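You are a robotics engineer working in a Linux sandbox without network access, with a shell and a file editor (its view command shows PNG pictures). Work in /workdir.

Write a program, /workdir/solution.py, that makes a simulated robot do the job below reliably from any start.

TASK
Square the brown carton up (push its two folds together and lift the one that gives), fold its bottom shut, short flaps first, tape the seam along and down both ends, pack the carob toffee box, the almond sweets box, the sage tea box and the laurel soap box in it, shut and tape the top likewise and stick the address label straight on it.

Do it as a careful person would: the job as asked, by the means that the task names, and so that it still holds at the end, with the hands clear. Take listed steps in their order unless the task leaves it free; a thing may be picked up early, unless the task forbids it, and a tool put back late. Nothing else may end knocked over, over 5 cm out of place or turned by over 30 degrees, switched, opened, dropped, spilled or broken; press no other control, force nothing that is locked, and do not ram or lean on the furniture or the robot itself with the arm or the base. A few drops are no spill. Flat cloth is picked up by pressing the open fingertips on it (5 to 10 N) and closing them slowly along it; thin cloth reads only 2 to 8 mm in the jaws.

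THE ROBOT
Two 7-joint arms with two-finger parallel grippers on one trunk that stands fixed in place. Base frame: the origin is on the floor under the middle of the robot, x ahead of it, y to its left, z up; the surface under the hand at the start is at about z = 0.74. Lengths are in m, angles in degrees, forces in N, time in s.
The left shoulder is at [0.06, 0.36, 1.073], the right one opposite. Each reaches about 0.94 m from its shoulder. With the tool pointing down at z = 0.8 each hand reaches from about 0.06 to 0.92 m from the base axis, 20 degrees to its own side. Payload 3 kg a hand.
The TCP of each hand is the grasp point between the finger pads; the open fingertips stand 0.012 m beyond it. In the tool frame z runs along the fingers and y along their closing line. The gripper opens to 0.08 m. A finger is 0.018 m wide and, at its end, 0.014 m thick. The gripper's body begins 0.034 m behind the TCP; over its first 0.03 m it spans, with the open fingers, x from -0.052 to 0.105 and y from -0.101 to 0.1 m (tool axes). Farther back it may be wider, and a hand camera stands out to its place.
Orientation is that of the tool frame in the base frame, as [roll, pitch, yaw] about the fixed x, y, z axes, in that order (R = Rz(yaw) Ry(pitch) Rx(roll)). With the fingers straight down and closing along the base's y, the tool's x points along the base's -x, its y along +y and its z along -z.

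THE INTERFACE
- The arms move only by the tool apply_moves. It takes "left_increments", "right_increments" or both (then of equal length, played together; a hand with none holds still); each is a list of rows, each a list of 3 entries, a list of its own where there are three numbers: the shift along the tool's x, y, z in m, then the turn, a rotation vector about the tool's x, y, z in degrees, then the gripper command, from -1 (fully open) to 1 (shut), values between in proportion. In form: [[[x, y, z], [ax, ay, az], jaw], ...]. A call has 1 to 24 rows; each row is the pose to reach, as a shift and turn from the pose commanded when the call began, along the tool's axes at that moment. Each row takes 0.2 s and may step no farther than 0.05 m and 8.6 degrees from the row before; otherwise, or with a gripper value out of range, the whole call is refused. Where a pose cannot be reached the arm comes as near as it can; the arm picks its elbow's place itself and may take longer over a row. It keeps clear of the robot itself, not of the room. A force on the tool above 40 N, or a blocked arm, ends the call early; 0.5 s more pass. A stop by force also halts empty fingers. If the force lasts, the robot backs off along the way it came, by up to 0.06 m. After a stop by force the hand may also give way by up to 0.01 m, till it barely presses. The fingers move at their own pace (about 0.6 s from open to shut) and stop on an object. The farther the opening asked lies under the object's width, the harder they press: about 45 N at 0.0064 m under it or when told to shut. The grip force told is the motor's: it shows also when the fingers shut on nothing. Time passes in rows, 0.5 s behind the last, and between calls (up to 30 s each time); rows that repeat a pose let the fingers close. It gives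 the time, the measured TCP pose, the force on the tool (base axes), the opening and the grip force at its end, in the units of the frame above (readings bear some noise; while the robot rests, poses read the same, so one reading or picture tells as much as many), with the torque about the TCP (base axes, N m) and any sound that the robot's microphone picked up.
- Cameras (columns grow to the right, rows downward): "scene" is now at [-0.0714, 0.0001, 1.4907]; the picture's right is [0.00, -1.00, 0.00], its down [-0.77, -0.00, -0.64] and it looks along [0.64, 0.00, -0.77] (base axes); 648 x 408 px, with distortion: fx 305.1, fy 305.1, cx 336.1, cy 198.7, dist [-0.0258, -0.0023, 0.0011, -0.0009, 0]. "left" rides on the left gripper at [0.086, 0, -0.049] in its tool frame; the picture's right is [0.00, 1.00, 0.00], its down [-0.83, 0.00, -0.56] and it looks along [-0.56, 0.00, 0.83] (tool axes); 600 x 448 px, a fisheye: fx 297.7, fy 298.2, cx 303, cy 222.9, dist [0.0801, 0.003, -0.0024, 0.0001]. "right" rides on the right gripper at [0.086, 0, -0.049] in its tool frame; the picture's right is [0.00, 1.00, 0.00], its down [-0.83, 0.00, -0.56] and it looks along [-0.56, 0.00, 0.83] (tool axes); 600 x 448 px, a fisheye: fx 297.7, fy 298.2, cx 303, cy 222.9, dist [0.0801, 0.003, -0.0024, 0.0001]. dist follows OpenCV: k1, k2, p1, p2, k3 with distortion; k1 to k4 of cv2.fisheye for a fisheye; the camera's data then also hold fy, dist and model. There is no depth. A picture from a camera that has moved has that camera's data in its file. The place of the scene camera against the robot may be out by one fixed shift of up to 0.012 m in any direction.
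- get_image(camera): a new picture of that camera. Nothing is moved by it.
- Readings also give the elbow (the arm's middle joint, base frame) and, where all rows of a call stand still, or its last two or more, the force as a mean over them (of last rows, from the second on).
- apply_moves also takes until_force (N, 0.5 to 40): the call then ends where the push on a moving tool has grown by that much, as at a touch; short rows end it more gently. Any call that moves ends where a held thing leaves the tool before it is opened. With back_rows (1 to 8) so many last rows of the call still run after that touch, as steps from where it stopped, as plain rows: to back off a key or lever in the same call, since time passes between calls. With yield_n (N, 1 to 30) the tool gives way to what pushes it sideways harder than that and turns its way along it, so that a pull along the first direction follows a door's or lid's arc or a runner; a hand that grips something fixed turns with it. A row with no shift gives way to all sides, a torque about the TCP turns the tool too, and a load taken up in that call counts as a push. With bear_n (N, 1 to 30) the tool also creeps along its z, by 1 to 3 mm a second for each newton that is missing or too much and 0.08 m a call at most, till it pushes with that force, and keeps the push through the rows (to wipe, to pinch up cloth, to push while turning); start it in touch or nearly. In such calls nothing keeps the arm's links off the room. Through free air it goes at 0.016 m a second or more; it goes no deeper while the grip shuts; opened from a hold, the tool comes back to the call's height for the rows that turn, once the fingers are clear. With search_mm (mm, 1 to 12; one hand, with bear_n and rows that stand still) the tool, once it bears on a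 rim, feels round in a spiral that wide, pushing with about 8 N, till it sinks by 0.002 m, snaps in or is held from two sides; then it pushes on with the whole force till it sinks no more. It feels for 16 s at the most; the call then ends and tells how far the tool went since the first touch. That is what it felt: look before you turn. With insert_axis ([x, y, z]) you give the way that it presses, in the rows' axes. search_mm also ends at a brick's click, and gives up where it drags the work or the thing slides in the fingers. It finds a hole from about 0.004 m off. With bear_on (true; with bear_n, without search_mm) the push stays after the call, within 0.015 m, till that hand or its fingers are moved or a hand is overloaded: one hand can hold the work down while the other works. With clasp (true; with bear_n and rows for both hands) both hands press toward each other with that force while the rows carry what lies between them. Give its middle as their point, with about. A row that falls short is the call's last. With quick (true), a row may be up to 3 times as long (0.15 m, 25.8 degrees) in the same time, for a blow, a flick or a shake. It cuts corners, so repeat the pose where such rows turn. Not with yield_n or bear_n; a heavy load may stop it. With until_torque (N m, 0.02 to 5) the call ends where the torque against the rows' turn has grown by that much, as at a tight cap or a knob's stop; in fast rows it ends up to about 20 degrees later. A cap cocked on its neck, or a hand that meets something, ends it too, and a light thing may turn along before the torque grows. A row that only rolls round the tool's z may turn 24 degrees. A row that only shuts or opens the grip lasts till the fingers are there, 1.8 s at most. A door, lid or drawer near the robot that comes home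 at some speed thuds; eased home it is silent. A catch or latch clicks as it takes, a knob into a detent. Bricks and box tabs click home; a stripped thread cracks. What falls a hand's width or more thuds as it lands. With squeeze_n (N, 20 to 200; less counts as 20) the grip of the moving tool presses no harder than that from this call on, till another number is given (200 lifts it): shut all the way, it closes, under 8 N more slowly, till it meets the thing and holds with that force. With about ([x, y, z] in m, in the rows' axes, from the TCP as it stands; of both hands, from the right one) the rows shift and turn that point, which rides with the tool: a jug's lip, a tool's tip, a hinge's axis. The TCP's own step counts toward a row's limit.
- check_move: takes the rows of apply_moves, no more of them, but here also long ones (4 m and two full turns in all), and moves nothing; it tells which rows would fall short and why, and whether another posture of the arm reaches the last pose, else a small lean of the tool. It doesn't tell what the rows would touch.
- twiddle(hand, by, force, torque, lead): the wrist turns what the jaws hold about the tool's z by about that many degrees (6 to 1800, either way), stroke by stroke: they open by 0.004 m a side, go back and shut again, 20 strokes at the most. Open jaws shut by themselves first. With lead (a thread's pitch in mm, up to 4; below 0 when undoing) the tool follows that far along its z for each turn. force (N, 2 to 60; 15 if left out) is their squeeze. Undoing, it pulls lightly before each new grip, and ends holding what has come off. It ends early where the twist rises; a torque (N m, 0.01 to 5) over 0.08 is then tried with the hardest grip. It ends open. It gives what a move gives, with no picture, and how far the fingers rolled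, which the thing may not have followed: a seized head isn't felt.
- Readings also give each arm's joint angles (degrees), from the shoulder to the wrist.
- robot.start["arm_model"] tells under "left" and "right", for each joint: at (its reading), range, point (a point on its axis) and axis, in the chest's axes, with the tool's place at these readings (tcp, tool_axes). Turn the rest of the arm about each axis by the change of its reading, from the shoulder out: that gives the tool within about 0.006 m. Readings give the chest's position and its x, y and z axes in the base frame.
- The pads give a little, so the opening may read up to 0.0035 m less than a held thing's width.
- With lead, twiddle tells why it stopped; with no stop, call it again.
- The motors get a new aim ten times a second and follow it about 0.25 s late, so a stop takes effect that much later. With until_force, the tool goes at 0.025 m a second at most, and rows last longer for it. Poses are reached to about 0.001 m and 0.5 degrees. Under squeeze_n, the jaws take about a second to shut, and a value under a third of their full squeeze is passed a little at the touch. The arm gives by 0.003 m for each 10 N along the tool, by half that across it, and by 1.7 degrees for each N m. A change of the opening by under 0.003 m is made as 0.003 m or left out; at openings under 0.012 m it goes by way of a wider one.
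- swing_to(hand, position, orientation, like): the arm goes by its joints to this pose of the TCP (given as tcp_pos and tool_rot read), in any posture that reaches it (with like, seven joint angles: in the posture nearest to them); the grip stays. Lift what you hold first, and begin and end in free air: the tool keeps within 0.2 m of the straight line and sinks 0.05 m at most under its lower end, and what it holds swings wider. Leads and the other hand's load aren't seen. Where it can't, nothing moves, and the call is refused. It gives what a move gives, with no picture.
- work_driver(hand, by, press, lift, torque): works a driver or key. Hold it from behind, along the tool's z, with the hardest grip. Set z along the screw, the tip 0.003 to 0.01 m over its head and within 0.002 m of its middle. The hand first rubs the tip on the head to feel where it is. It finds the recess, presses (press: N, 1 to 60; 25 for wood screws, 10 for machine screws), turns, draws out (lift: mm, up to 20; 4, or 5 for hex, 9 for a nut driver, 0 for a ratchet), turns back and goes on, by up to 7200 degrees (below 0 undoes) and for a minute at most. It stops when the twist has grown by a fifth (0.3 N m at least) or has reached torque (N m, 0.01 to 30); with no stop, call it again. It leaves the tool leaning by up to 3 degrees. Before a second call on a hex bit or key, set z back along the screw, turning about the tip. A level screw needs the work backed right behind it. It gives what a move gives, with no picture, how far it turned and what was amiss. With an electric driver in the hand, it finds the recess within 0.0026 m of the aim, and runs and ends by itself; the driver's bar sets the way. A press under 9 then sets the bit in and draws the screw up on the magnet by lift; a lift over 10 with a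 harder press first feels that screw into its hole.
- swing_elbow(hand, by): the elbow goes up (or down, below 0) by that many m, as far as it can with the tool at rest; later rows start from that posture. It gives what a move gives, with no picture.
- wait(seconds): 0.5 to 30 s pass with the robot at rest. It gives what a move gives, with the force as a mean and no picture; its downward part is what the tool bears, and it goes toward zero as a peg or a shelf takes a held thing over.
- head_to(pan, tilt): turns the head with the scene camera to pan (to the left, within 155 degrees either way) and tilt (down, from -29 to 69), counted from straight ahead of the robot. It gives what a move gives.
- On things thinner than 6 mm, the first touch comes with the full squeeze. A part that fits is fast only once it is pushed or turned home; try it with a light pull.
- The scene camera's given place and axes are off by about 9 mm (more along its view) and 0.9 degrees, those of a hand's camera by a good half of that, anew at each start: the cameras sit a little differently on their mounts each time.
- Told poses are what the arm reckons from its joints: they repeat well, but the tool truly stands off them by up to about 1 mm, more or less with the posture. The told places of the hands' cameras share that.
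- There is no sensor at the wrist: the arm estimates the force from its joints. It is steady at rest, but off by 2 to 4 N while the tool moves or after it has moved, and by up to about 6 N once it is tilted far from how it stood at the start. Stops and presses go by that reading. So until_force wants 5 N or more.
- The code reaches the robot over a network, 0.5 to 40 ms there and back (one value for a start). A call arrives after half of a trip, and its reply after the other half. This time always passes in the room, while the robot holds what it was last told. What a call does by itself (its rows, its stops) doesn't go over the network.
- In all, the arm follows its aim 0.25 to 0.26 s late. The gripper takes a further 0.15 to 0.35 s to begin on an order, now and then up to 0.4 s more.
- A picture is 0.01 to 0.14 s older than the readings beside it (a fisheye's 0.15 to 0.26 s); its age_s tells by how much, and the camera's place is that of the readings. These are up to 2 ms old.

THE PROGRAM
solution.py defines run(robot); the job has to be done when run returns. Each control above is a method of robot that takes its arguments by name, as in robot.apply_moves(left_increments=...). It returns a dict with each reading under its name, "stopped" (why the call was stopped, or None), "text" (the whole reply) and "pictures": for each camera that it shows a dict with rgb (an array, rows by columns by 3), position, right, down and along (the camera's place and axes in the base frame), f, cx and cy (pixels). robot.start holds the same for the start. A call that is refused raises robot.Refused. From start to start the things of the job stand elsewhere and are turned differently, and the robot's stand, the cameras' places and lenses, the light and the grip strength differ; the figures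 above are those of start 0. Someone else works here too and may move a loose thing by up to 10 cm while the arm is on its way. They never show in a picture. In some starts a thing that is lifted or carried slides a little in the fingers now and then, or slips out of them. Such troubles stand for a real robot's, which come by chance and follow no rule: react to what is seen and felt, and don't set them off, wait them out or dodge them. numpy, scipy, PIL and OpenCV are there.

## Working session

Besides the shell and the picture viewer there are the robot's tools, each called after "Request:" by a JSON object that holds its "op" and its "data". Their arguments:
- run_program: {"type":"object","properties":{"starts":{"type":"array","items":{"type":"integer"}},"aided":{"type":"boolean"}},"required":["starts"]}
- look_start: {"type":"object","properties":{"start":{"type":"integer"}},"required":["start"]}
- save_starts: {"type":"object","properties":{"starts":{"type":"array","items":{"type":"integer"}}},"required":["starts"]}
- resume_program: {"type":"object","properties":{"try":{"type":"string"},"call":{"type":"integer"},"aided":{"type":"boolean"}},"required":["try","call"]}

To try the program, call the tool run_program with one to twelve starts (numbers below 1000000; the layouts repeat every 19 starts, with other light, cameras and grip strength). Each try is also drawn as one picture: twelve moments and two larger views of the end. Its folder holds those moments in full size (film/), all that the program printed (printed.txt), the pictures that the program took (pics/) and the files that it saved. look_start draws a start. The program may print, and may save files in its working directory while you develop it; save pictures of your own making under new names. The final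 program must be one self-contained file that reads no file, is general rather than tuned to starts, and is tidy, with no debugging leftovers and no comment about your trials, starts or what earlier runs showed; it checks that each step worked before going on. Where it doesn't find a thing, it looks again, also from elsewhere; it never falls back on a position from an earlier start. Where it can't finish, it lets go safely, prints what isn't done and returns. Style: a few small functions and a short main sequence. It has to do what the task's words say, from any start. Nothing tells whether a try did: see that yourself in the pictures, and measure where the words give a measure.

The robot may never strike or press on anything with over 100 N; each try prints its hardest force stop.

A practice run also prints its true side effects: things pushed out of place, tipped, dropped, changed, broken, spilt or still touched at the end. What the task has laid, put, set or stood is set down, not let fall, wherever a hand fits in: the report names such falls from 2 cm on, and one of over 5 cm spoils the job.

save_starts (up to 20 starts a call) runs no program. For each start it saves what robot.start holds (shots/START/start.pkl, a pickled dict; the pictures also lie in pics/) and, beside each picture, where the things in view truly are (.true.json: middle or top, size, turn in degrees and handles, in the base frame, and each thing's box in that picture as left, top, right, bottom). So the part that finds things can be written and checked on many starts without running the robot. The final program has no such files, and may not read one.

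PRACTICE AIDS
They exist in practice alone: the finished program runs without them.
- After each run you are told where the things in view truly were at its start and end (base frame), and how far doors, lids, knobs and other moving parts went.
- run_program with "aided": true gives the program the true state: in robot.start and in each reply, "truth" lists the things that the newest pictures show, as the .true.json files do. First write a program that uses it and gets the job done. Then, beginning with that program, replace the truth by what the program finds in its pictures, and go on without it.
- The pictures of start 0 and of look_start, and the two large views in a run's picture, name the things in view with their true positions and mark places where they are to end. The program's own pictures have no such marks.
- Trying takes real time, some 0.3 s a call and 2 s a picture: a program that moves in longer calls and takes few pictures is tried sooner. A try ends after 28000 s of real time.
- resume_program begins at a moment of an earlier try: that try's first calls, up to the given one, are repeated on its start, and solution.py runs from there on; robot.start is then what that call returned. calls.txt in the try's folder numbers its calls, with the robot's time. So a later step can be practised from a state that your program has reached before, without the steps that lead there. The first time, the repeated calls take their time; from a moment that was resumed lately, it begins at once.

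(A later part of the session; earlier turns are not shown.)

```bash
cd /workdir && cat src/scene.py src/layout.py
```

```text
HOME = both(lambda hand: way(hand, FAST, pose([0.48, -SIDE[hand] * 0.46, 1.16], aim(-Z, -X))))
AHEAD = (-5, 52)
SPREAD = [0.03, 0.03, 8, 10, 15, 15, 15, 15]


def alike(T, other):
    """Of a level pose and the same turned half round, the one that is more like another."""
    return T if T[:3, 0] @ other[:3, 0] > 0 else T @ level(0, 0, 0, 180)


class Scene:
    """What the cameras have shown of the table and the things on it."""

    def __init__(self, arms):
        self.arms, self.places, self.homes, self.gaze = arms, {}, {}, None
        self.mounts = {camera: np.eye(4) for camera in CAMERAS}
        self.table = self.bench = self.lean = self.needed = self.carton = self.states = self.shape = self.angles = None
        self.held = self.holder = self.grip = None

    def view(self, camera, gaze=AHEAD):
        robot = self.arms.robot
        if camera == "scene" and gaze != self.gaze:
            robot.head_to(pan=gaze[0], tilt=gaze[1])
            robot.wait(seconds=0.5)
            self.gaze = gaze
        return View(robot.get_image(camera=camera)["pictures"][camera], camera, self.mounts[camera])

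    def views_around(self):
        """Views of the table, each from somewhere else."""
        yield self.view("scene")
        self.arms.ready(HOME)
        for gaze in (AHEAD, (20, 50), (-30, 50), (-5, 65)):
            yield self.view("scene", gaze)
        for hand, x, y in (("left", 0.42, 0.15), ("left", 0.62, 0.2), ("right", 0.45, -0.2), ("right", 0.45, -0.5), ("right", 0.5, -0.75)):
            steps = way(hand, FAST, pose([x, y, 1.1], aim(-Z, -X)))
            if self.arms.plan(steps)[0] > 0:
                self.arms.ready(steps)
                yield self.view(hand)

    def seek(self, name, finder, *views):
        for view in chain(views, self.views_around()):
            found = finder(view)
            if found is not None:
                return found
        raise Failed(f"the {name} is nowhere to be seen")

    def note(self, name, T):
        self.places[name] = alike(T, self.places.get(name, T)) if name in BOXES else T
        self.arms.blocks[name] = blocks_of(name, T)

    def find(self, name, *views):
        self.note(name, self.seek(name, FINDERS[name], *views))

    def survey(self):
        self.arms.ready(HOME)
        view = self.view("scene")
        self.table = self.seek("table", find_table, view)
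        leaflet = find_leaflet(view, self.table)
        if leaflet is not None:
            self.note("leaflet", leaflet)
        for name in FINDERS:
            self.find(name, view)
        self.expect(self.seek("carton", lambda view: find_flat([view]), view), (lying, [2]))

    def calibrate(self):
        """Each hand looks at the boxes from four sides."""
        middle, views = np.mean([self.places[name][:3, 3] for name in BOXES], 0), [self.view("scene")]
        for hand in HANDS:
            inward = bearing(self.arms.links[hand].points[1] - middle)
            for roll, height in ((45, 1.06), (-15, 0.94), (-75, 1.06), (-135, 0.94), (-45, 1.0)):
                steps = way(hand, FAST, pose([*middle[:2], height], aim(-Z, turn(Z, inward - SIDE[hand] * roll)[:, 0])))
                if self.arms.plan(steps)[0] > 0:
                    self.arms.ready(steps)
                    views.append(self.view(hand))
            self.arms.ready(HOME)
        self.mounts = camera_mounts(views, self.places)

    def expect(self, F, *states):
        """Takes note of where the carton is and of the states (shape and angles) that it may be in, the likeliest first."""
        self.carton, self.states, (self.shape, self.angles) = at_level(F, TABLE), states, states[0]
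        self.arms.blocks["carton"] = [block_around(F, shape(*F[:2, 3], bearing(F[:, 0]), *angles)) for shape, angles in states]

    def best_fit(self, views, places):
        fits = [(shape, *fit_carton(views, shape, np.r_[place, angles], SPREAD[:3 + len(angles)]), 0.04 * (k > 0))
                for place in places for k, (shape, angles) in enumerate(self.states)]
        return max(fits, key=lambda found: found[2] - found[3])[:3]

    def carton_view(self, camera):
        """A view without the bits of outline that belong to other things or to the table's edge."""
        view = self.view(camera)
        others = np.array([placed(place, (2 * CORNERS - 1) * half) for place, half in blocks_without(self.arms, "carton")])
        on_table = np.array([inside(self.table, point) > 0.02 for point in view.at_height(view.card, TABLE)], bool)
        view.card = view.card[on_table & (silhouette_misses(others, view.pose, view.card) > 4)]
        return view

    def look(self):
        """Measures the carton with all cameras; it, or a box, may have been moved."""
        place = np.r_[self.carton[:2, 3], bearing(self.carton[:, 0])]
        for _ in range(2):
            views = [self.carton_view(camera) for camera in CAMERAS if (camera, self.held) != ("right", "tape gun")]
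            for name in set(BOXES) & set(self.arms.blocks):
                B = find_box(views[-1], name)
                if B is not None and not close(B, self.places[name], 0.025, 360):
                    self.note(name, B)
            shape, values, share = self.best_fit(views, [place])
            if share < 0.6:
                middle = np.median(views[-1].at_height(views[-1].card, TABLE + 0.06), 0)[:2] if len(views[-1].card) else place[:2]
                places = [place + [x, y, 0] for x in (-0.07, 0, 0.07) for y in (-0.07, 0, 0.07)] + [[*middle, place[2] + yaw] for yaw in range(-75, 90, 25)]
                rough = self.best_fit(views[-1:], places)[1]
                shape, values, share = self.best_fit(views, [rough[:3]])
            if share >= 0.6:
                return self.expect(level(*values[:2], TABLE, values[2]), (shape, values[3:]))
            self.arms.withdraw()
        raise Failed("the carton does not look as it should")

    def hold(self, name=None, hand=None, grip=None):
        """Takes note of what a hand holds and of how it holds that, or of the hands' being empty."""
        self.held, self.holder, self.grip = name, hand, grip
        self.arms.blocks.pop(name, None)
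        self.arms.links["right"].load, self.arms.top_pace = (ARMED_BALLS, EASY) if name == "tape gun" else (HAND_BALLS, FAST)

    def look_at_grip(self):
        if self.held == "tape gun":
            check(np.allclose(handle_distances(self.view("right")), self.grip, 0.05, 0.0045), "the tape gun has slid in the hand")
        elif self.held == "address label":
            grip = find_label_grip(self.view("right"), self.arms.at("left"), self.grip)
            if grip is not None:
                self.grip = grip
                return
            L = find_label(self.view("scene"))
            if L is not None and close(L, self.places["label"], 0.04, 20):
                self.hold()
                raise Failed("the label has stayed on its feeder")

    def approach(self, courses, touched, look):
        """Takes the hands to the start of a course and looks from there; tells which course it is."""
        for tries in range(4):
            if tries > 1:
                self.arms.withdraw(tries - 2)
            chosen = self.arms.ready(*courses(), touched=touched)
            look(starts(courses()[chosen]))
            if self.arms.poised(courses()[chosen], touched):
                return chosen
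        raise Failed(f"the hands do not get to the {touched[0]}")

    def at_carton(self, courses):
        chosen = self.approach(courses, ["carton"], lambda hands: (self.look_at_grip(), self.look()))
        return courses()[chosen]

    def at_thing(self, name, courses, *touched):
        return self.approach(courses, [name, "carton", *touched], lambda hands: self.find(name, *map(self.view, hands)))


def blocks_of(name, T):
    """Blocks (pose and half sizes) that wrap a thing."""
    if name in BOXES:
        parts = [([0, 0, -BOXES[name][2] / 2], np.array(BOXES[name]) / 2)]
    elif name == "label":
        parts = [([0.026, 0, -0.0375], [0.06, 0.06, 0.0375]), ([0, 0, 0], [0.057, 0.038, 0.001])]
    elif name == "tape gun":
        parts = [([0.037, 0.009, 0], [0.05, 0.05, 0.029]), ([0.115, -0.035, 0], [0.04, 0.027, 0.029]), ([-0.08, -0.017, 0], [0.06, 0.012, 0.018])]
    else:
        return [(T @ pose([0.068, 0, 0.133], turn(Y, 27)), np.array([0.003, 0.21, 0.15]))]
    return [(T @ pose(middle), np.array(half)) for middle, half in parts]


def block_around(F, solids):
    corners = placed(np.linalg.inv(F), solids.reshape(-1, 3))
    return F @ pose((corners.max(0) + corners.min(0)) / 2), np.ptp(corners, axis=0) / 2


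def thinned(balls):
    return balls[np.unique(np.round(balls / 0.015), axis=0, return_index=True)[1]]


def swept(steps, load=HAND_BALLS):
    """Balls that wrap the hands and wrists all along a course; the load is the right hand's."""
    balls = []
    for hand in HANDS:
        path = [step[hand] for step in steps if hand in step]
        poses = np.array([T for A, B in zip(path[:1] + path, path) for T in leg(A, B, 1 + int(gap(A, B)[0] / 0.02))]).reshape(-1, 4, 4)
        balls.append(carried(np.vstack([WRIST_BALLS, load if hand == "right" else HAND_BALLS]), poses[:, :3, 3], poses[:, :3, :3]).reshape(-1, 4))
    return thinned(np.vstack(balls))


def crust(shapes):
    """Small balls all over the panels of some shapes of the carton."""
    solids = np.concatenate(shapes)
    shares = np.stack(np.meshgrid(np.linspace(0, 1, 9), [0.5], np.linspace(0, 1, 4)), -1).reshape(-1, 3)
    points = (solids[:, :1] + shares @ (solids[:, [4, 2, 1]] - solids[:, :1])).reshape(-1, 3)
    return thinned(np.column_stack([points, np.full(len(points), 0.004)]))


def standing_up(F, square=80):
    middle = F @ pose(0.075 * np.cos(np.radians(square)) * X)
    return [both(rolling_over, at_level(middle, 0.81), at_level(F, ON_FLAPS + 0.002), 0.104, lean) for lean in (20, 10, 35)]


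def turning_over(C, W, quarter):
    """Courses for the first or second quarter of turning the carton over, which take it from one frame to another."""
    hold, lever, edge = [([0.05, 0, ON_FLAPS - 0.005], [0.152, 0, 0.117], 0.087), ([0.032, 0, ON_END + 0.04], [0.081, 0, 0.144], 0.104)][quarter]
    return [both(tipping, at_level(C, 0) @ pose(hold), W @ pose(edge * X), lever, lean) for lean in (45, 35, 55)]


def opening_courses(F, W):
    return [opening(F), overbending(F, 24), standing_up(F)[0], both(carrying, at_level(F, BOTTOM_RIM), at_level(W, BOTTOM_RIM))]


def closing_courses(W):
    rims = [at_level(W, z) for z in (BOTTOM_RIM, TOP_RIM)]
    return [turning_over(W, W, 0)[0], turning_over(W @ pose(-0.035 * X), W, 1)[0]] + [steps for C in rims for steps in (both(splaying, C), both(short_folding, C, 0.014), long_folding(C))] + [both(creasing, rims[0])]


def taping_courses(W, lean):
    return [sum(taping(at_level(W, z), lean).values(), []) for z in (BOTTOM_RIM, TOP_RIM)]


def opening_zone():
    """The room that hands and carton take up while it is squared up and stood on end, about its lowest wall."""
    F = level(0, 0, TABLE, 0)
    shapes = [lying(0, 0, 0, a) for a in range(2, 135, 12)] + [panels(pose(0.88 * Z, turn(X, a)), 90) for a in range(0, 91, 15)]
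    return np.vstack([crust(shapes + [panels(pose(ON_FLAPS * Z), 90)]), swept(sum(opening_courses(F, F)[:3], []))])


def closing_zone():
    """The room that hands and carton take up while it is shut, turned over and packed, about its middle."""
    W = level(0, 0, TABLE, 0)
    shapes = [panels(pose(z * Z), 90, (a, 0, a, 0), lower) for z, lower in ((ON_FLAPS, 0), (ON_BOTTOM, 90)) for a in (-100, -50)]
    shapes += [panels(pose([s, 0, z], turn(Y, a)), 90, (90,) * 4) for s, z, a in ((0.02, 0.9, -45), (-0.035, ON_END, -90), (-0.02, 0.87, -135))]
    return np.vstack([crust(shapes), *map(swept, closing_courses(W))])


def taping_zone(lean):
    return np.vstack([swept(steps, ARMED_BALLS) for steps in taping_courses(level(0, 0, TABLE, 0), lean)])


def flat_zone(route):
    """The room that the flat carton takes up along a route."""
    poses = route[:1] + [F for A, B in zip(route, route[1:]) for F in leg(A, B, 6)]
    rim = np.array([[x, y, 0.008, 0.004] for x in np.linspace(-0.1, 0.25, 15) for y in np.linspace(-0.12, 0.12, 11) if abs(y) > 0.11 or abs(x - 0.075) > 0.17])
    return np.array([moved(rim, F) for F in poses])


def room_for(zone, F, blocks):
    """The least distance between some blocks and a zone that is given about a frame on the table."""
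    back = np.linalg.inv(at_level(F, 0))
    return float(clearance(zone, [(back @ place, half) for place, half in blocks]))


def footing(table, F, length, width):
    """How far the corners of a rectangle about a frame are inside the table's edge."""
    return min(inside(table, p) for p in placed(F, (CORNERS[::2] - 0.5) * [length, width, 0]))


def first_workable(options, worth, works, what=None):
    """The best of some options that passes a costly test; there has to be one if its purpose is named."""
    ranked = sorted(((worth(option), k) for k, option in enumerate(options)), reverse=True)
    for value, k in ranked[:40]:
        if works(options[k]):
            return options[k]
    check(not what, f"there is no room to {what}")


def reachable(arms, courses, load=HAND_BALLS):
    """Whether the arms could follow all of some courses once the boxes are out of the way."""
    before, arms.links["right"].load = arms.links["right"].load, load
    able = all(arms.plan(steps, ("carton", *BOXES), 0.1)[0] > 0 for steps in courses)
    arms.links["right"].load = before
    return able


def label_grips(arms, C, spare):
    """The grips with which the left hand can bring the label to the carton and still have some reach to spare."""
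    farther = spare * unit((C[:3, 3] - arms.links["left"].points[1]) * (X + Y))
    return [grip for grip in LABEL_GRIPS if any(reachable(arms, [sticking(shifted(F, farther), grip), sticking(F, grip)]) for F in label_spots(C))]


def fixtures(arms):
    return blocks_without(arms, "carton", *BOXES)


def blocks_without(arms, *names):
    return [block for name, blocks in arms.blocks.items() if name not in names for block in blocks]


def choose_bench(arms, table, places, wanted):
    """Where on the table the carton is shut, packed and labelled, and how much of the wanted lean the tape gun can have there."""
    zone, fixed = closing_zone(), fixtures(arms)
    zones = {lean: taping_zone(lean) for lean in np.linspace(wanted, 56, 1 + int(np.ceil((wanted - 56) / 8)))}
    visits = [swept(peeling(places["label"], LABEL_GRIPS[0])), swept(taking_gun(places["tape gun"]))]

    def worth(option):
        W, lean, room = option
        x, y = W[:2, 3]
        awkward = 0.1 * abs(x - 0.46) + 0.3 * max(0, 0.4 - x) + 0.03 * abs(y + 0.17) + 0.3 * max(0, abs(y + 0.17) - 0.08)
        return min(room, room_for(zones[lean], W, fixed + [arms.links["right"].column])) - awkward - 4e-4 * abs(bearing(W[:, 0]) + 145 + 280 * (x - 0.46)) + 0.002 * lean

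    def room_at(W):
        carton = [(hovering(W, 0.06), np.array([LONG, WIDE, 0.06]))]
        return min(0.03, room_for(zone, W, fixed), footing(table, W, 0.2, 0.15) + 0.01, *(clearance(balls, carton) for balls in visits))

    def works(option):
        W, lean, _ = option
        return reachable(arms, closing_courses(W)) and reachable(arms, taping_courses(W, lean), ARMED_BALLS) and label_grips(arms, W, 0.02)

    benches = [level(x, y, TABLE, 211 - 280 * (x - 0.46) + askew) for x in np.arange(0.32, 0.53, 0.02) for y in np.arange(-0.3, 0, 0.02) for askew in (-6, 0, 6, 12)]
    options = [(W, lean, room) for W, room in zip(benches, map(room_at, benches)) for lean in zones]
    return first_workable(options, worth, works, "shut the carton")[:2]


def choose_opening(arms, table, flat, bench):
    """Where the carton is squared up: where it lies, if that will do."""
    zone, fixed = opening_zone(), fixtures(arms)

    def worth(F):
        x, y = F[:2, 3]
        cramped = 0.1 * max(0, 0.46 - x) + 0.3 * max(0, 0.41 - x) + 0.2 * max(0, y + 0.1) + 3e-4 * abs(bearing(F[:, 0]) + 85)
        room = min(0.018, room_for(zone, F, fixed), footing(table, F, 0.2, 0.15) + 0.01)
        return room - cramped - 0.02 * gap(F, bench)[0] - 0.02 * gap(F, flat)[0] + 0.004 * (F is flat)

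    options = [flat] + [level(x, y, TABLE, yaw) for x in np.arange(0.32, 0.57, 0.02) for y in np.arange(-0.34, 0, 0.015) for yaw in (-78, -85, -92)]
    return first_workable(options, worth, lambda F: reachable(arms, opening_courses(F, bench)), "square the carton up")


def drags(F, G):
    return [both(dragging, F, G, askew) for askew in (0, 25, -25)]


def choose_route(arms, table, flat, goal):
    """The poses through which the flat carton is dragged to a goal."""
    fixed = fixtures(arms)

    def through(*stops):
        return [flat] + [F for A, B in zip(stops, stops[1:]) for F in leg(A, B, 1 + int(gap(A, B)[1] / 65))]

    def worth(route):
        room = np.minimum(clearance(flat_zone(route), fixed), 0.02)
        borne = min(0.1, *(inside(table, placed(F, 0.075 * X)) for F in route[1:]))
        return room[2:].min() + room.mean() + borne - sum(0.004 + 0.03 * gap(A, B)[0] for A, B in zip(route, route[1:]))

    def works(route):
        return all(any(reachable(arms, [steps]) for steps in drags(F, G)) for F, G in zip(route, route[1:]))

    aside = [(x, y, 0) for x in np.arange(-0.12, 0.13, 0.03) for y in np.arange(-0.12, 0.13, 0.03)]
    vias = [shifted(blend(flat, goal, share), shift) for share in (0, 0.33, 0.67, 1) for shift in aside]
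    return first_workable([through(flat, goal)] + [through(flat, via, goal) for via in vias], worth, works, "drag the carton")


def low_down(balls):
    return balls[balls[:, 2] - balls[:, 3] < TABLE + 0.06]


def needed_room(route, bench):
    """Balls over the part of the table that has to be free of boxes."""
    slide = [panels(at_level(F, ON_FLAPS), 90) for F in leg(route[-1], bench, 5)]
    strokes = [swept(steps) for F, G in zip(route, route[1:]) for steps in drags(F, G)]
    return low_down(np.vstack([moved(opening_zone(), at_level(route[-1], 0)), moved(closing_zone(), at_level(bench, 0)), crust(slide), *strokes, *flat_zone(route)[1:]]))


def ease(arms, hand, B):
    """By how much a place is neither too near a hand's shoulder nor too far from it."""
    return 0.205 - abs(np.hypot(*(B[:2, 3] - arms.links[hand].points[1, :2])) - 0.575)


def handy(arms, B):
    return [hand for hand in HANDS if ease(arms, hand, B) > 0]


def leeway(name, B, needed, bench):
    """How far a box stands from the room that is needed, and a hand that takes it from the open carton."""
    carton = block_around(bench, panels(at_level(bench, ON_BOTTOM), 90, (-50, 0, -50, 0), 90))
    return min(clearance(needed, blocks_of(name, B)), grip_room([carton], B))


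def choose_parking(arms, table, name, hands, needed, bench):
    """A free place out of the way to which one of some hands can take a box; if there is none, one that both hands reach."""
    others, fingers = blocks_without(arms, name), np.array([[0, 0, 0, 0.08], [0, 0.08, 0.07, 0.05], [0, -0.08, 0.07, 0.05]])
    spots = [level(x, y, TABLE + BOXES[name][2], 0) for x in np.arange(0.2, 0.8, 0.02) for y in np.arange(-0.1, 0.6, 0.02)]
    spots = [B for B in spots if inside(table, B[:2, 3]) > 0.06 and clearance(moved(fingers, B), others) > 0.01]
    spots.sort(key=lambda B: gap(B, shifted(bench, 0.4 * Y))[0] - min(0.11, inside(table, B[:2, 3])))
    aside, shared = [B for B in spots if leeway(name, B, needed, bench) > 0.03], [B for B in spots if len(handy(arms, B)) > 1]
    for some, hand in product((aside, shared), hands):
        for B in [B for B in some if ease(arms, hand, B) > 0.01][:20]:
            if arms.plan(lowering(hand, box_grips(B)[1], CARRY), [name])[0] > 0:
                return B
    raise Failed(f"there is no room for the {name}")


def grip_room(others, B):
    """How much room the hand has to take a box from above."""
    return max(float(clearance(swept(grasping("left", G, 0.078)), others)) for G in box_grips(B))


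def freedom(arms, name, B):
    """Above 0 if a box at a place could be taken."""
    return min(grip_room(blocks_without(arms, name), B) - 0.008, 0.3 * max(ease(arms, hand, B) for hand in HANDS))


def nudges(arms, name, B, push):
    """The courses of a push, for the hands whose wrists it suits."""
    courses = {hand: nudging(hand, B, BOXES[name], *push) for hand in HANDS}
    return [steps for hand, steps in courses.items() if ease(arms, hand, steps[0][hand] @ pose(-0.1 * Z)) > 0]


def choose_nudge(arms, table, name, B):
    """The push, if there is one, that frees a box that stands too near something or out of easy reach."""
    others = blocks_without(arms, name)
    body = crust([[(CORNERS[:, [0, 2, 1]] - [0.5, 0.5, 1]) * BOXES[name]]]) * [1, 1, 1, 0]

    @cache
    def gain(side, distance):
        end = B @ pose(distance * turn(Z, 90 * side)[:, 0])
        passing = min(clearance(moved(body, F), others) for F in leg(B, end, 4))
        return min(0.012, freedom(arms, name, end)) + 2 * min(0.004, passing) + min(0.07, inside(table, end[:2, 3])) - 0.05 * distance

    def worth(push):
        room = clearance(swept(nudging("right", B, BOXES[name], *push), SHUT_BALLS), others)
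        return gain(*push[:2]) + 3 * min(0.008, room) + 0.1 * min(0.03, room) - 1e-4 * abs(push[3]) - 1e-3 * (push[2] % 180 > 0)

    pushes = product(range(4), (0.03, 0.055, 0.08, 0.11), range(0, 360, 30), (0, 30, -20))
    pushes = [push for push in pushes if gain(*push[:2]) > gain(0, 0) and nudges(arms, name, B, push)]
    return first_workable(pushes, worth, lambda push: any(arms.plan(steps, ("carton", *BOXES))[0] > 0 for steps in nudges(arms, name, B, push)))


def choose_aside(arms, table, C, B, wanted):
    """Where the open carton leaves the hand room to take a box that has fallen next to it."""
    (place, half), others = arms.blocks["carton"][0], blocks_without(arms, "carton")
    body = crust([panels(pose(ON_BOTTOM * Z), 90, lower=90)])

    def worth(W):
        passing = min(room_for(body, F, others) for F in leg(C, W, 3))
        room = grip_room([(W @ np.linalg.inv(C) @ place, half)], B)
        return min(wanted, room) + 2 * min(0.005, passing) + min(0, footing(table, W, 0.2, 0.15)) - 0.05 * gap(C, W)[0]

    options = [shifted(C, r * turn(Z, a)[:, 0]) for r in (0.04, 0.07, 0.1, 0.13) for a in range(0, 360, 20)]
    return first_workable(options, worth, lambda W: reachable(arms, [both(carrying, at_level(C, TOP_RIM), at_level(W, TOP_RIM))]), "move the carton aside")


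def choose_bed(arms, table, G):
    """The way, if there is one, to lay the upturned tape gun the right way up where it can be taken again."""
    others = blocks_without(arms, "tape gun")
    body = np.vstack([moved(GUN_BALLS, on_nose(np.eye(4), rise)) for rise in range(0, 121, 20)])

    def worth(goal):
        hanging = np.array([[*T[:2, 3], 0.85, 0.05] for T in leg(G @ pose(-0.12 * X), goal @ pose(0.1 * X), 6)])
        room = min(0.08, clearance(moved(body, goal), others)) + min(0.08, clearance(hanging, others))
        borne = min(0.1, *(inside(table, point) for point in placed(goal, GUN_BALLS[:, :3])))
        return room + borne + 0.05 * ease(arms, "right", goal) - 0.02 * gap(goal, G)[0] - 2e-4 * abs(bearing(goal[:, 0]) - 65)

    goals = [level(x, y, GUN_HEIGHT, yaw) for x in np.arange(0.35, 0.76, 0.05) for y in np.arange(-0.8, -0.34, 0.05) for yaw in (-150, -120, 40, 65, 90, 120, 180)]
    goal = first_workable(goals, worth, lambda goal: all(arms.plan(steps, ["tape gun"], 0.2)[0] > 0 for steps in (righting(G, goal), taking_gun(goal))))
    return None if goal is None else partial(righting, goal=goal)


def choose_slide(arms, table, G):
    """The way, if there is one, to slide the fallen tape gun to where there is more room."""
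    others = blocks_without(arms, "tape gun")

    def worth(option):
        goal = option[0]
        passing = min(clearance(moved(GUN_BALLS, F), others) for F in leg(G, goal, 6))
        borne = min(0.1, *(inside(table, point) for point in placed(goal, GUN_BALLS[:, :3])))
        room = min(0.12, clearance(moved(GUN_BALLS, goal), others))
        return 3 * min(0.01, passing) + room + borne + 0.1 * ease(arms, "right", goal @ pose(-0.1 * X)) - 3e-4 * abs(bearing(goal[:, 0]) - 60)

    def works(option):
        return arms.plan(sliding(G, *option), ["tape gun"])[0] > 0

    upside = pose([0, 0, 0], turn(X, 180 * (G[2, 2] < 0)))
    goals = [level(x, y, GUN_HEIGHT, yaw) @ upside for x in (0.45, 0.55, 0.65) for y in (-0.75, -0.65, -0.55) for yaw in range(0, 211, 35)]
    grips = [grip for grip in SLIDING_GRIPS if works((G, grip))]
    option = first_workable(list(product(goals, grips[:2])), worth, works)
    return option and partial(sliding, goal=option[0], grip=option[1])


def choose_remedy(arms, table, G):
    """The next stroke, as a function of its pose, that helps toward taking a fallen tape gun, if there is one."""
    def able(steps, margin=0):
        return arms.plan(steps, ["tape gun"], margin)[0] > 0

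    if G[2, 2] > 0.5:
        return None if able(taking_gun(G), -0.15) else choose_slide(arms, table, G)
    if G[2, 2] < -0.5:
        return choose_bed(arms, table, G) or choose_slide(arms, table, G)
    return next((partial(toppling, side=side) for side in (1, -1) if able(toppling(G, side))), None)
```

```bash
cd /workdir && cat src/strokes.py
```

```text
FAST, BRISK, EASY, SLOW, CREEP = 0.04, 0.025, 0.015, 0.008, 0.004
CARRY = 0.97


def way(hand, pace, *poses, jaw=None, wary=False):
    """Steps of one hand; the pace is in m a row, and wary steps end at a touch."""
    return [{hand: T, "pace": pace, "jaws": {} if jaw is None else {hand: jaw}, "wary": wary} for T in poses]


def both(stroke, *given):
    """Steps of a stroke that the two hands make together."""
    return joined(*(stroke(hand, *given) for hand in HANDS))


def joined(one, other):
    return [{**a, **b, "jaws": {**a["jaws"], **b["jaws"]}} for a, b in zip(one, other)]


def leaning(C, point, out, tilt, edge=0):
    """Fingertips at a point of a frame, the wrist leaning toward the camera's side."""
    R = aim(-Z * np.cos(np.radians(tilt)) - out * np.sin(np.radians(tilt)), out)
    return C @ tool_at(point, R, (edge, 0, TIP))


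def hovering(T, high):
    return shifted(T, high * Z)


def grasping(hand, T, jaw):
    return way(hand, FAST, hovering(T, 0.09), jaw=jaw) + way(hand, EASY, hovering(T, 0.05)) + way(hand, 0.005, T, wary=True) + way(hand, CREEP, T, jaw=0)


def box_grips(B):
    return [B @ pose(0.001 * Z, aim(-Z, sign * X)) for sign in (1, -1)]


def nudging(hand, B, size, side, distance, yaw, lean):
    """The shut fingertips go down beside a box and push it away from that side."""
    def tips(s, back=0):
        return leaning(B @ level(0, 0, 0, 90 * side), [s - size[side % 2] / 2 - TIP, 0, -0.012], turn(Z, yaw)[:, 0], -lean) @ pose(-back * Z)

    return (way(hand, FAST, tips(-0.016, 0.11), jaw=0) + way(hand, EASY, tips(-0.016, 0.04)) + way(hand, 0.005, tips(-0.016), wary=True)
            + way(hand, SLOW, tips(distance), tips(distance - 0.016)) + way(hand, EASY, tips(distance - 0.016, 0.11)))


def lifting(hand, T, height):
    return way(hand, 0.01, hovering(T, 0.04)) + way(hand, BRISK, hovering(T, height - T[2, 3]))


def lowering(hand, T, height):
    return way(hand, BRISK, hovering(T, height - T[2, 3]), hovering(T, 0.04)) + way(hand, CREEP, T)


def releasing(hand, T, jaw, height):
    return way(hand, EASY, T, jaw=jaw) + way(hand, 0.012, hovering(T, 0.05)) + way(hand, BRISK, hovering(T, height - T[2, 3]))


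def dragging(hand, F, G, askew=0):
    """Fingertips press on the flat carton and take it from one pose to another."""
    middle = placed(F, 0.075 * X)
    across = level(*middle, askew - 90 - bearing((np.linalg.inv(F) @ G)[:, 0]) / 2)
    held = leaning(across, [SIDE[hand] * 0.08, 0, 0.007], SIDE[hand] * X, 5)
    track = [T @ np.linalg.inv(F) @ held for T in leg(F, G, 4)]
    return (way(hand, FAST, hovering(held, 0.16), jaw=0.03) + way(hand, EASY, hovering(held, 0.03)) + way(hand, CREEP, held)
            + way(hand, 0.012, *track) + way(hand, EASY, hovering(track[-1], 0.03)) + way(hand, FAST, hovering(track[-1], 0.16)))


def backing(F, tilt, back=0.0, height=0.0):
    """The left fingers stand behind the fold that stays on the table."""
    return leaning(F, [-0.102 - back, 0, height + 0.0023 + 0.018 * np.sin(np.radians(tilt))], -X, tilt, -FINGER)


def free_fold(angle, push, height):
    return np.array([0.102 + 0.15 * np.cos(np.radians(angle)) - push, 0, height + 0.15 * np.sin(np.radians(angle))])


def opening(F):
    """The hands push the two folds together, and the right one takes its fold up."""
    def step(pace, angle, push, tilt, back=0.0, height=0.0):
        right = leaning(F, free_fold(angle, push, height - 0.003), -X, np.interp(angle, [10, 40], [7, 0]), FINGER)
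        return joined(way("left", pace, backing(F, tilt, back, height), jaw=0.04), way("right", pace, right, jaw=0.04))
    rise = [(2, 0, 5), (2, 0.016, 5), (5, 0.021, 5), (8, 0.021, 5), (12, 0.018, 5), (17, 0.013, 5), (25, 0.009, 5), (35, 0.006, 8),
            (50, 0.004, 20), (65, 0.002, 23), (78, 0.002, 23), (60, -0.008, 23), (45, -0.02, 23)]
    return (step(FAST, 2, -0.015, 5, 0.015, 0.12) + step(BRISK, 2, -0.015, 5, 0.015, 0.04) + step(SLOW, 2, -0.015, 5, 0.015)
            + sum((step(0.006, *given) for given in rise), []) + way("right", BRISK, leaning(F, free_fold(45, -0.04, 0.1), -X, 0)))


def straddling(F, angle, push, press, tilt=15, width=0.04):
    """The right fingers astride the free fold: the outer one pushes it, the inner one holds it down."""
    t, k = np.radians([angle, tilt])
    edge = 0.002 * np.sin(t) if angle < 90 else 0.004 / np.tan(t / 2) - 0.002
    across = width / np.cos(k) if angle < 90 - tilt else width * np.sin(t + k) / np.sin(t)
    R = aim([-np.sin(k), 0, -np.cos(k)], -Y)
    return F @ tool_at(free_fold(angle, push + across - edge, 0.008 - press), R, (0, width / 2, TIP))


def overbending(F, angle):
    """Bends the carton's creases well past square, so that it rests about square."""
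    first = straddling(F, angle, -0.015, 0.004)
    arc = [(angle, 0.003, 0.006, 0), (45, 0.006, 0.005, 0), (65, 0.004, 0.001, 0), (78, 0.003, 0.001, 0), (85, 0.003, 0.003, 0.004), (92, 0.003, 0.004, 0.016), (98, 0.002, 0.0055, 0.04)]
    arc = arc[:1] + [given for given in arc[1:] if given[0] > angle]
    last = straddling(F, 79, 0, 0.001)
    return (joined(way("left", FAST, backing(F, 23, 0.01, 0.1), jaw=0.04), way("right", FAST, hovering(first, 0.08), jaw=0.04))
            + joined(way("left", SLOW, backing(F, 23, 0.01), *(backing(F, 23, given[3]) for given in arc)),
                     way("right", SLOW, first, *(straddling(F, *given[:3]) for given in arc)))
            + way("left", FAST, backing(F, 0, 0.11, 0.2)) + way("right", SLOW, *(straddling(F, a, 0, 0.004) for a in (110, 122, 132)))
            + way("right", 0.007, *(straddling(F, a, 0, 0.003) for a in (120, 105, 90)), last, last @ pose(-0.02 * Z)) + way("right", FAST, last @ pose(-0.12 * Z)))


def rolling_over(hand, A, B, half, lean, tilt=35):
    """The hands clasp two walls and roll the carton a quarter turn about the line between them, which goes from one pose to another."""
    def clasp(F, lean, spare, lift):
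        T = leaning(np.eye(4), [SIDE[hand] * (half + spare), 0, 0], SIDE[hand] * X, tilt, -FINGER)
        return shifted(F, lift * Z) @ turned(T, np.zeros(3), X, lean)
    top = max(A[2, 3], B[2, 3]) + 0.045
    arc = [clasp(F, lean - 15 * k, -0.003, top - F[2, 3]) for k, F in enumerate([A] + leg(A, B, 6))]
    end = lean - 90
    return (way(hand, FAST, clasp(A, 0.7 * lean, 0.055, 0.17), clasp(A, lean, 0.045, 0.03), jaw=0.042) + way(hand, 0.01, clasp(A, lean, 0.025, 0))
            + way(hand, CREEP, clasp(A, lean, -0.003, 0)) + way(hand, EASY, *arc, clasp(B, end, -0.003, 0.015))
            + way(hand, CREEP, clasp(B, end, -0.003, 0)) + way(hand, 0.006, clasp(B, end, 0.02, 0.003)) + way(hand, FAST, clasp(B, 0.7 * end, 0.055, 0.17)))


def knob_at(hand, F, lean=0, spare=-0.002, lift=0):
    """The knob on the back of a hand against its long wall."""
    g = SIDE[hand]
    R = turn(Y, lean) @ turn(X, -15 * g) @ aim(-Z, g * Y)
    return hovering(F, lift) @ tool_at([0, g * (0.079 + spare), 0], R, (-0.052, 0, -0.045))


def clasping(hand, A, lean):
    return (way(hand, FAST, knob_at(hand, at_level(A, 1.05), lean / 2, 0.04), knob_at(hand, A, lean, 0.03, 0.03), jaw=0.012)
            + way(hand, 0.01, knob_at(hand, A, lean, 0.02)) + way(hand, CREEP, knob_at(hand, A, lean)))


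def unclasping(hand, B, lean):
    return way(hand, 0.006, knob_at(hand, B, lean, 0.02, 0.005)) + way(hand, FAST, knob_at(hand, at_level(B, 1.05), lean, 0.04))


def tipping(hand, A, edge, lever, lean):
    """The hands clasp the long walls at a pose, turn the carton in the air and roll it down over its lowest edge."""
    arc = [edge @ pose(turn(Y, -a) @ lever) for a in (70, 80, 90)]
    flight = [at_level(F, TABLE + np.linalg.norm(lever) + 0.012) for F in [A] + leg(A, arc[0], 5)]
    poses = [knob_at(hand, F, lean - a) for F, a in zip(flight + arc, (0, 14, 28, 42, 56, 70, 70, 60, 48))]
    return clasping(hand, A, lean) + way(hand, 0.012, *poses[:6]) + way(hand, 0.006, *poses[6:]) + unclasping(hand, arc[2], lean - 48)


def shoving(hand, A, B):
    """The hands clasp the long walls and slide the carton from one pose to another."""
    return clasping(hand, A, 0) + way(hand, SLOW, *(knob_at(hand, F) for F in leg(A, B, 4))) + unclasping(hand, B, 0)


def on_long_flap(hand, C, angle, inside, radius=0.056):
    """Fingertips on the inner or outer face of the hand's long flap, which stands at an angle from upright."""
    g, a, face = SIDE[hand], np.radians(angle), -0.002 if inside else 0.002
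    point = [0, g * (WIDE - radius * np.sin(a) + face * np.cos(a)), radius * np.cos(a) + face * np.sin(a)]
    tilt = np.interp(angle, [-40, 40, 70], [10, 25, 40]) if hand == "right" else 10
    return leaning(C, point, g * Y, tilt, FINGER if inside or angle > 90 - tilt else -FINGER)


def splaying(hand, C):
    """Bends the long flaps outward, out of the way."""
    arc = [on_long_flap(hand, C, a, True) for a in (18, 0, -25, -50, -75, -100)]
    return way(hand, FAST, hovering(arc[0], 0.07), jaw=0.012) + way(hand, EASY, *arc, hovering(arc[-1], 0.13))


def creasing(hand, C, jaw=0.07):
    """One finger starts a short flap off; the other stands against the flap's side edge, so that the tube cannot fold up."""
    g = SIDE[hand]
    R = turn(Z, 13) @ aim(-Z, g * X)
    tips = [(-0.02, 0.01, 0.12), (-0.02, 0.01, 0.051), (-0.004, 0.01, 0.051), (0, 0, 0.051), (0.01, 0, 0.051), (0.03, 0, 0.044), (0.045, 0, 0.026),
            (0.05, 0, 0.016), (0.04, 0.004, 0.05), (0.02, 0.006, 0.12)]
    poses = [C @ tool_at([g * (LONG - u), g * (0.004 + spare), h], R, (-FINGER, jaw / 2, TIP)) for u, spare, h in tips]
    return way(hand, FAST, poses[0], jaw=jaw) + way(hand, 0.012, *poses[1:])


def short_folding(hand, C, dip):
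    g = SIDE[hand]
    tips = [(-0.02, 0.12, -8), (-0.02, 0.051, -8), (0.01, 0.051, 0), (0.03, 0.044, 2), (0.044, 0.026, 4), (0.052, 0.002, 5),
            (0.052, -dip, 5), (0.048, 0.1, 3)]
    poses = [leaning(C, [g * (LONG - u), 0, h], g * X, tilt, -FINGER) for u, h, tilt in tips]
    return way(hand, FAST, poses[0], jaw=0.03) + way(hand, EASY, *poses[1:6]) + way(hand, 0.005, poses[6]) + way(hand, EASY, poses[7])


def long_folding(C, last=96):
    """The right hand brings its long flap over the short ones that the left holds down; then the left folds its own."""
    def sweep(hand):
        edge = [(WIDE + FLAP * np.sin(a), FLAP * np.cos(a) - 0.019) for a in np.radians([75, 60, 45, 30, 15])]
        rise = [leaning(C, [0, SIDE[hand] * n, h], SIDE[hand] * Y, 10, -FINGER) for n, h in edge]
        fold = [on_long_flap(hand, C, a, False, r) for a, r in ((10, 0.056), (40, 0.055), (70, 0.048), (last, 0.042))]
        return [hovering(rise[0], 0.11)] + rise + fold + [shifted(fold[-1], 0.11 * Z + 0.05 * SIDE[hand] * C[:3, 1])]
    right, left = sweep("right"), sweep("left")
    hold = [leaning(C, [0, n, h], -Y, 0) for n, h in ((-0.045, 0.12), (-0.045, 0.05), (-0.045, -0.004), (-0.057, 0.05))]
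    return (way("right", FAST, right[0], jaw=0.012) + way("left", FAST, hold[0], jaw=0.08) + way("left", EASY, *hold[1:3]) + way("right", EASY, *right[1:9])
            + way("left", EASY, hold[3], left[0]) + way("right", EASY, right[9]) + way("left", EASY, *left[1:10], jaw=0.012)
            + joined(way("left", EASY, left[10]), way("right", EASY, right[10])))


ROLLER = np.array([0.142, -0.049, 0])
GRIP = pose([-0.024, -0.017, 0.004], aim(turn(Y, -6) @ -Z, -X))
GUN_BALLS = np.array([[x, -0.017, 0, 0.022] for x in (-0.135, -0.09)]
                     + [[x, y, 0, 0.031] for x, y in ((0.01, 0.009), (0.064, 0.009), (0.037, 0.036), (0.037, -0.018), (0.095, -0.02), (0.128, -0.036))])
ARMED_BALLS = np.vstack([HAND_BALLS, moved(GUN_BALLS, np.linalg.inv(GRIP))])


def taking_gun(G):
    """The right hand looks at the tape gun from above, then takes its handle with a fingertip up against the roll, which braces the grip."""
    above, behind, braced = (G @ pose(shift) @ GRIP for shift in ([0.06, 0, 0.17], -0.011 * X, 0.004 * X))
    return (way("right", FAST, above, jaw=0.06) + grasping("right", behind, 0.06)[:3] + way("right", 0.002, braced, jaw=0.03)
            + way("right", CREEP, braced, jaw=0) + lifting("right", braced, 0.97))


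def overlooking(G):
    """Courses that each end with the right hand's camera over the tape gun."""
    return [way("right", FAST, pose([*G[:2, 3], 1.06] + 0.08 * side, aim(-Z, side))) for side in (-X, Y, X, -Y)]


def toppling(G, side):
    """The right fingers push over the tape gun that stands on its edge."""
    def tips(out, height):
        return at_level(pose(placed(G, [0.037, 0, side * out]), aim(-Z, -G[:3, 0])), TABLE + TIP + height)

    return (way("right", FAST, tips(0, 0.27), jaw=0.022) + way("right", EASY, tips(0.075, 0.14))
            + way("right", 0.005, tips(0.075, 0.084), tips(0.045, 0.084), tips(0, 0.105), tips(-0.035, 0.11), wary=True)
            + way("right", EASY, tips(-0.035, 0.25)))


SLIDING_GRIPS = [pose([along, 0, 0.005], turn(Y, -tilt) @ aim(-Z, side * X))
                 for along, tilt, side in ((-0.05, 0, 1), (-0.05, 0, -1), (-0.12, 0, 1), (-0.12, 0, -1), (-0.12, 30, 1), (-0.08, -22, -1))]


def sliding(G, goal, grip):
    """The right hand takes the tape gun by its handle, whichever side is up, and slides it over the table."""
    track = [level(*placed(F, -0.017 * Y), bearing(F[:, 0])) @ grip for F in [G, *leg(G, goal, 4)]]
    return (way("right", FAST, hovering(track[0], 0.22), jaw=0.06) + grasping("right", track[0], 0.06)
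            + way("right", SLOW, *(hovering(T, 0.002) for T in track)) + releasing("right", track[-1], 0.06, 1.0))


def on_nose(G, rise):
    """The tape gun with its handle raised from where it lies."""
    return G @ turned(np.eye(4), [0.15, 0, -0.029], Y, rise)


def righting(G, goal):
    """The right hand lifts the upturned tape gun by the end of its handle, which swivels between the fingers,
    turns it round, stands it on its nose and lays it down the right way up."""
    def grip(swivel, along=-0.13):
        return pose([along, -0.017, 0], turn(Y, -swivel) @ aim(-Z, X))

    taken, leaned = hovering(G @ grip(180, -0.121), -0.006), on_nose(goal, 65) @ grip(120)
    up, hanging = at_level(taken, 1.07), at_level(shifted(leaned, 0.06 * goal[:3, 0]), 1.07)
    yaw = (bearing(goal[:, 0]) - bearing(G[:, 0]) + 90) % 360 - 270
    across = [pose(blend(up, hanging, share)[:3, 3], turn(Z, share * yaw) @ up[:3, :3]) for share in (0.33, 0.67, 1)]
    down = [on_nose(goal, rise) @ grip(swivel) for rise, swivel in ((57, 108), (45, 90), (30, 70), (15, 50), (1, 30))]
    return (way("right", FAST, shifted(taken, 0.04 * G[:3, 0] + 0.22 * Z), jaw=0.06) + grasping("right", taken, 0.06) + way("right", SLOW, up)
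            + way("right", EASY, *across, hanging, hovering(hanging, -0.03)) + way("right", 0.006, leaned, *down) + releasing("right", down[-1], 0.06, 0.95))


def gunning(C, grip, pace, *places):
    """Steps with the gun's roller at places (along the seam, above it, forward lean of the handle)."""
    spins = [turn(Y, lean) @ np.column_stack([-Z, -X, Y]) for _, _, lean in places]
    return way("right", pace, *(C @ pose([s, 0, h] - R @ ROLLER, R) @ grip for (s, h, _), R in zip(places, spins)))


def taping(C, lean, grip=GRIP):
    """The stages of laying a strip up one end, along the seam and down the other end, while the left hand holds the carton."""
    def left(pace, s, *places):
        return way("left", pace, *(leaning(C, [s, n, h], turn(Z, 30) @ -X, 18, FINGER) for n, h in places), jaw=0.08)

    roll = partial(gunning, C, grip)
    return dict(
        near=left(EASY, 0.065, (-0.008, 0.12), (-0.008, 0.02)) + left(0.005, 0.065, (-0.004, -0.006))
        + roll(EASY, (-0.145, 0.1, 0), (-0.145, -0.01, 0), (-0.14, -0.044, 0)),
        before=roll(CREEP, (-0.13, -0.044, 0)),
        up=roll(0.003, (-0.11, -0.024, 0)),
        rim=roll(0.006, (-0.11, -0.008, 0)),
        onto=roll(0.006, (-0.11, 0.019, 0), (-0.103, 0.022, 0), (-0.092, 0.021, 0)),
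        start=roll(0.006, (-0.07, 0.0105, 0)),
        along=left(BRISK, 0.065, (-0.004, 0.02), (-0.2, 0.05)) + roll(0.01, (0.085, 0.0105, 10)),
        over=left(FAST, -0.065, (-0.2, 0.06), (-0.05, 0.05)) + left(EASY, -0.065, (0, 0.03), (0, 0.01)) + left(CREEP, -0.065, (0, -0.005))
        + roll(0.006, (0.1, 0.01, 30), (0.112, 0.015, 48), (0.122, 0.003, lean), (0.123, -0.012, lean)) + roll(CREEP, (0.121, -0.012, lean)),
        down=roll(0.003, (0.108, -0.037, lean)),
        cut=roll(CREEP, (0.11, -0.047, 56), (0.111, -0.047, 47), (0.113, -0.047, 40)),
        away=roll(EASY, (0.14, -0.045, 38), (0.15, 0.1, 20)) + left(EASY, -0.065, (0, 0.12)))


def carrying(hand, C, goal, square=90):
    """The hands pinch the short flaps, pull the tube square and slide it to a goal."""
    def pinch(share, height=0.053):
        along = SIDE[hand] * turn(Z, square + share * (91 - square)) @ X
        return leaning(blend(C, goal, share), SIDE[hand] * LONG * X + 0.05 * along + height * Z, along, 10)

    track = [pinch(share) for share in np.linspace(0, 1, 2 + int(gap(C, goal)[1] / 6))]
    return (way(hand, FAST, pinch(0, 0.13), jaw=0.04) + way(hand, EASY, track[0]) + way(hand, EASY, track[0], jaw=0)
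            + way(hand, 0.011, *track[1:]) + way(hand, EASY, track[-1], jaw=0.03) + way(hand, FAST, pinch(1, 0.13)))


LABEL_GRIPS = [level(0, 0, 0, roll) for roll in (0, 180)]


def slanted(F, grip, *places):
    """Poses of a hand that points down at half a right angle along a frame's x, its jaws one above the other."""
    return [F @ pose([s, 0, h], aim(X - Z, Y)) @ grip for s, h in places]


def peeling(L, grip):
    """The left hand takes the label by the end that juts out from the feeder and draws it off."""
    poses = slanted(L, grip, (-0.11, 0.1), (-0.08, 0.03), (-0.049, 0.0145), (-0.085, 0.06), (-0.105, 0.15))
    return (way("left", FAST, poses[0], jaw=0.05) + way("left", EASY, poses[1]) + way("left", 0.006, poses[2])
            + way("left", CREEP, *poses[2:4], jaw=0) + way("left", SLOW, poses[4]))


def sticking(F, grip):
    """The left hand trails the label onto a frame; the right presses its far end down, then the rest of it."""
    def tips(s, h):
        return leaning(F, [s, 0, h], turn(Z, 35) @ X, 15, FINGER)

    def dab(s):
        return (way("right", EASY, tips(s, 0.02), jaw=0.03) + way("right", CREEP, tips(s, 0.004)) + way("right", 0.0012, tips(s, -0.0025))
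                + way("right", EASY, tips(s, 0.02)))

    poses = slanted(F, grip, (-0.016, 0.125), (-0.016, 0.098), (-0.034, 0.069), (-0.046, 0.045), (-0.049, 0.03), (-0.078, 0.027), (-0.088, 0.06))
    return (way("left", EASY, poses[0]) + way("right", FAST, tips(0.1, 0.13), jaw=0.08) + way("left", SLOW, *poses[1:5]) + dab(0.04)[:3]
            + way("left", CREEP, *poses[4:6], jaw=0.014) + way("left", BRISK, poses[6], shifted(poses[6], 0.17 * Y + 0.12 * Z))
            + dab(0.04)[3:] + dab(0) + dab(-0.04) + way("right", BRISK, tips(0.04, 0.13), jaw=0.08))


def label_spots(C):
    return [at_level(C, TOP_RIM) @ pose([0, n, 0.002]) for n in (0.036, -0.036)]
```

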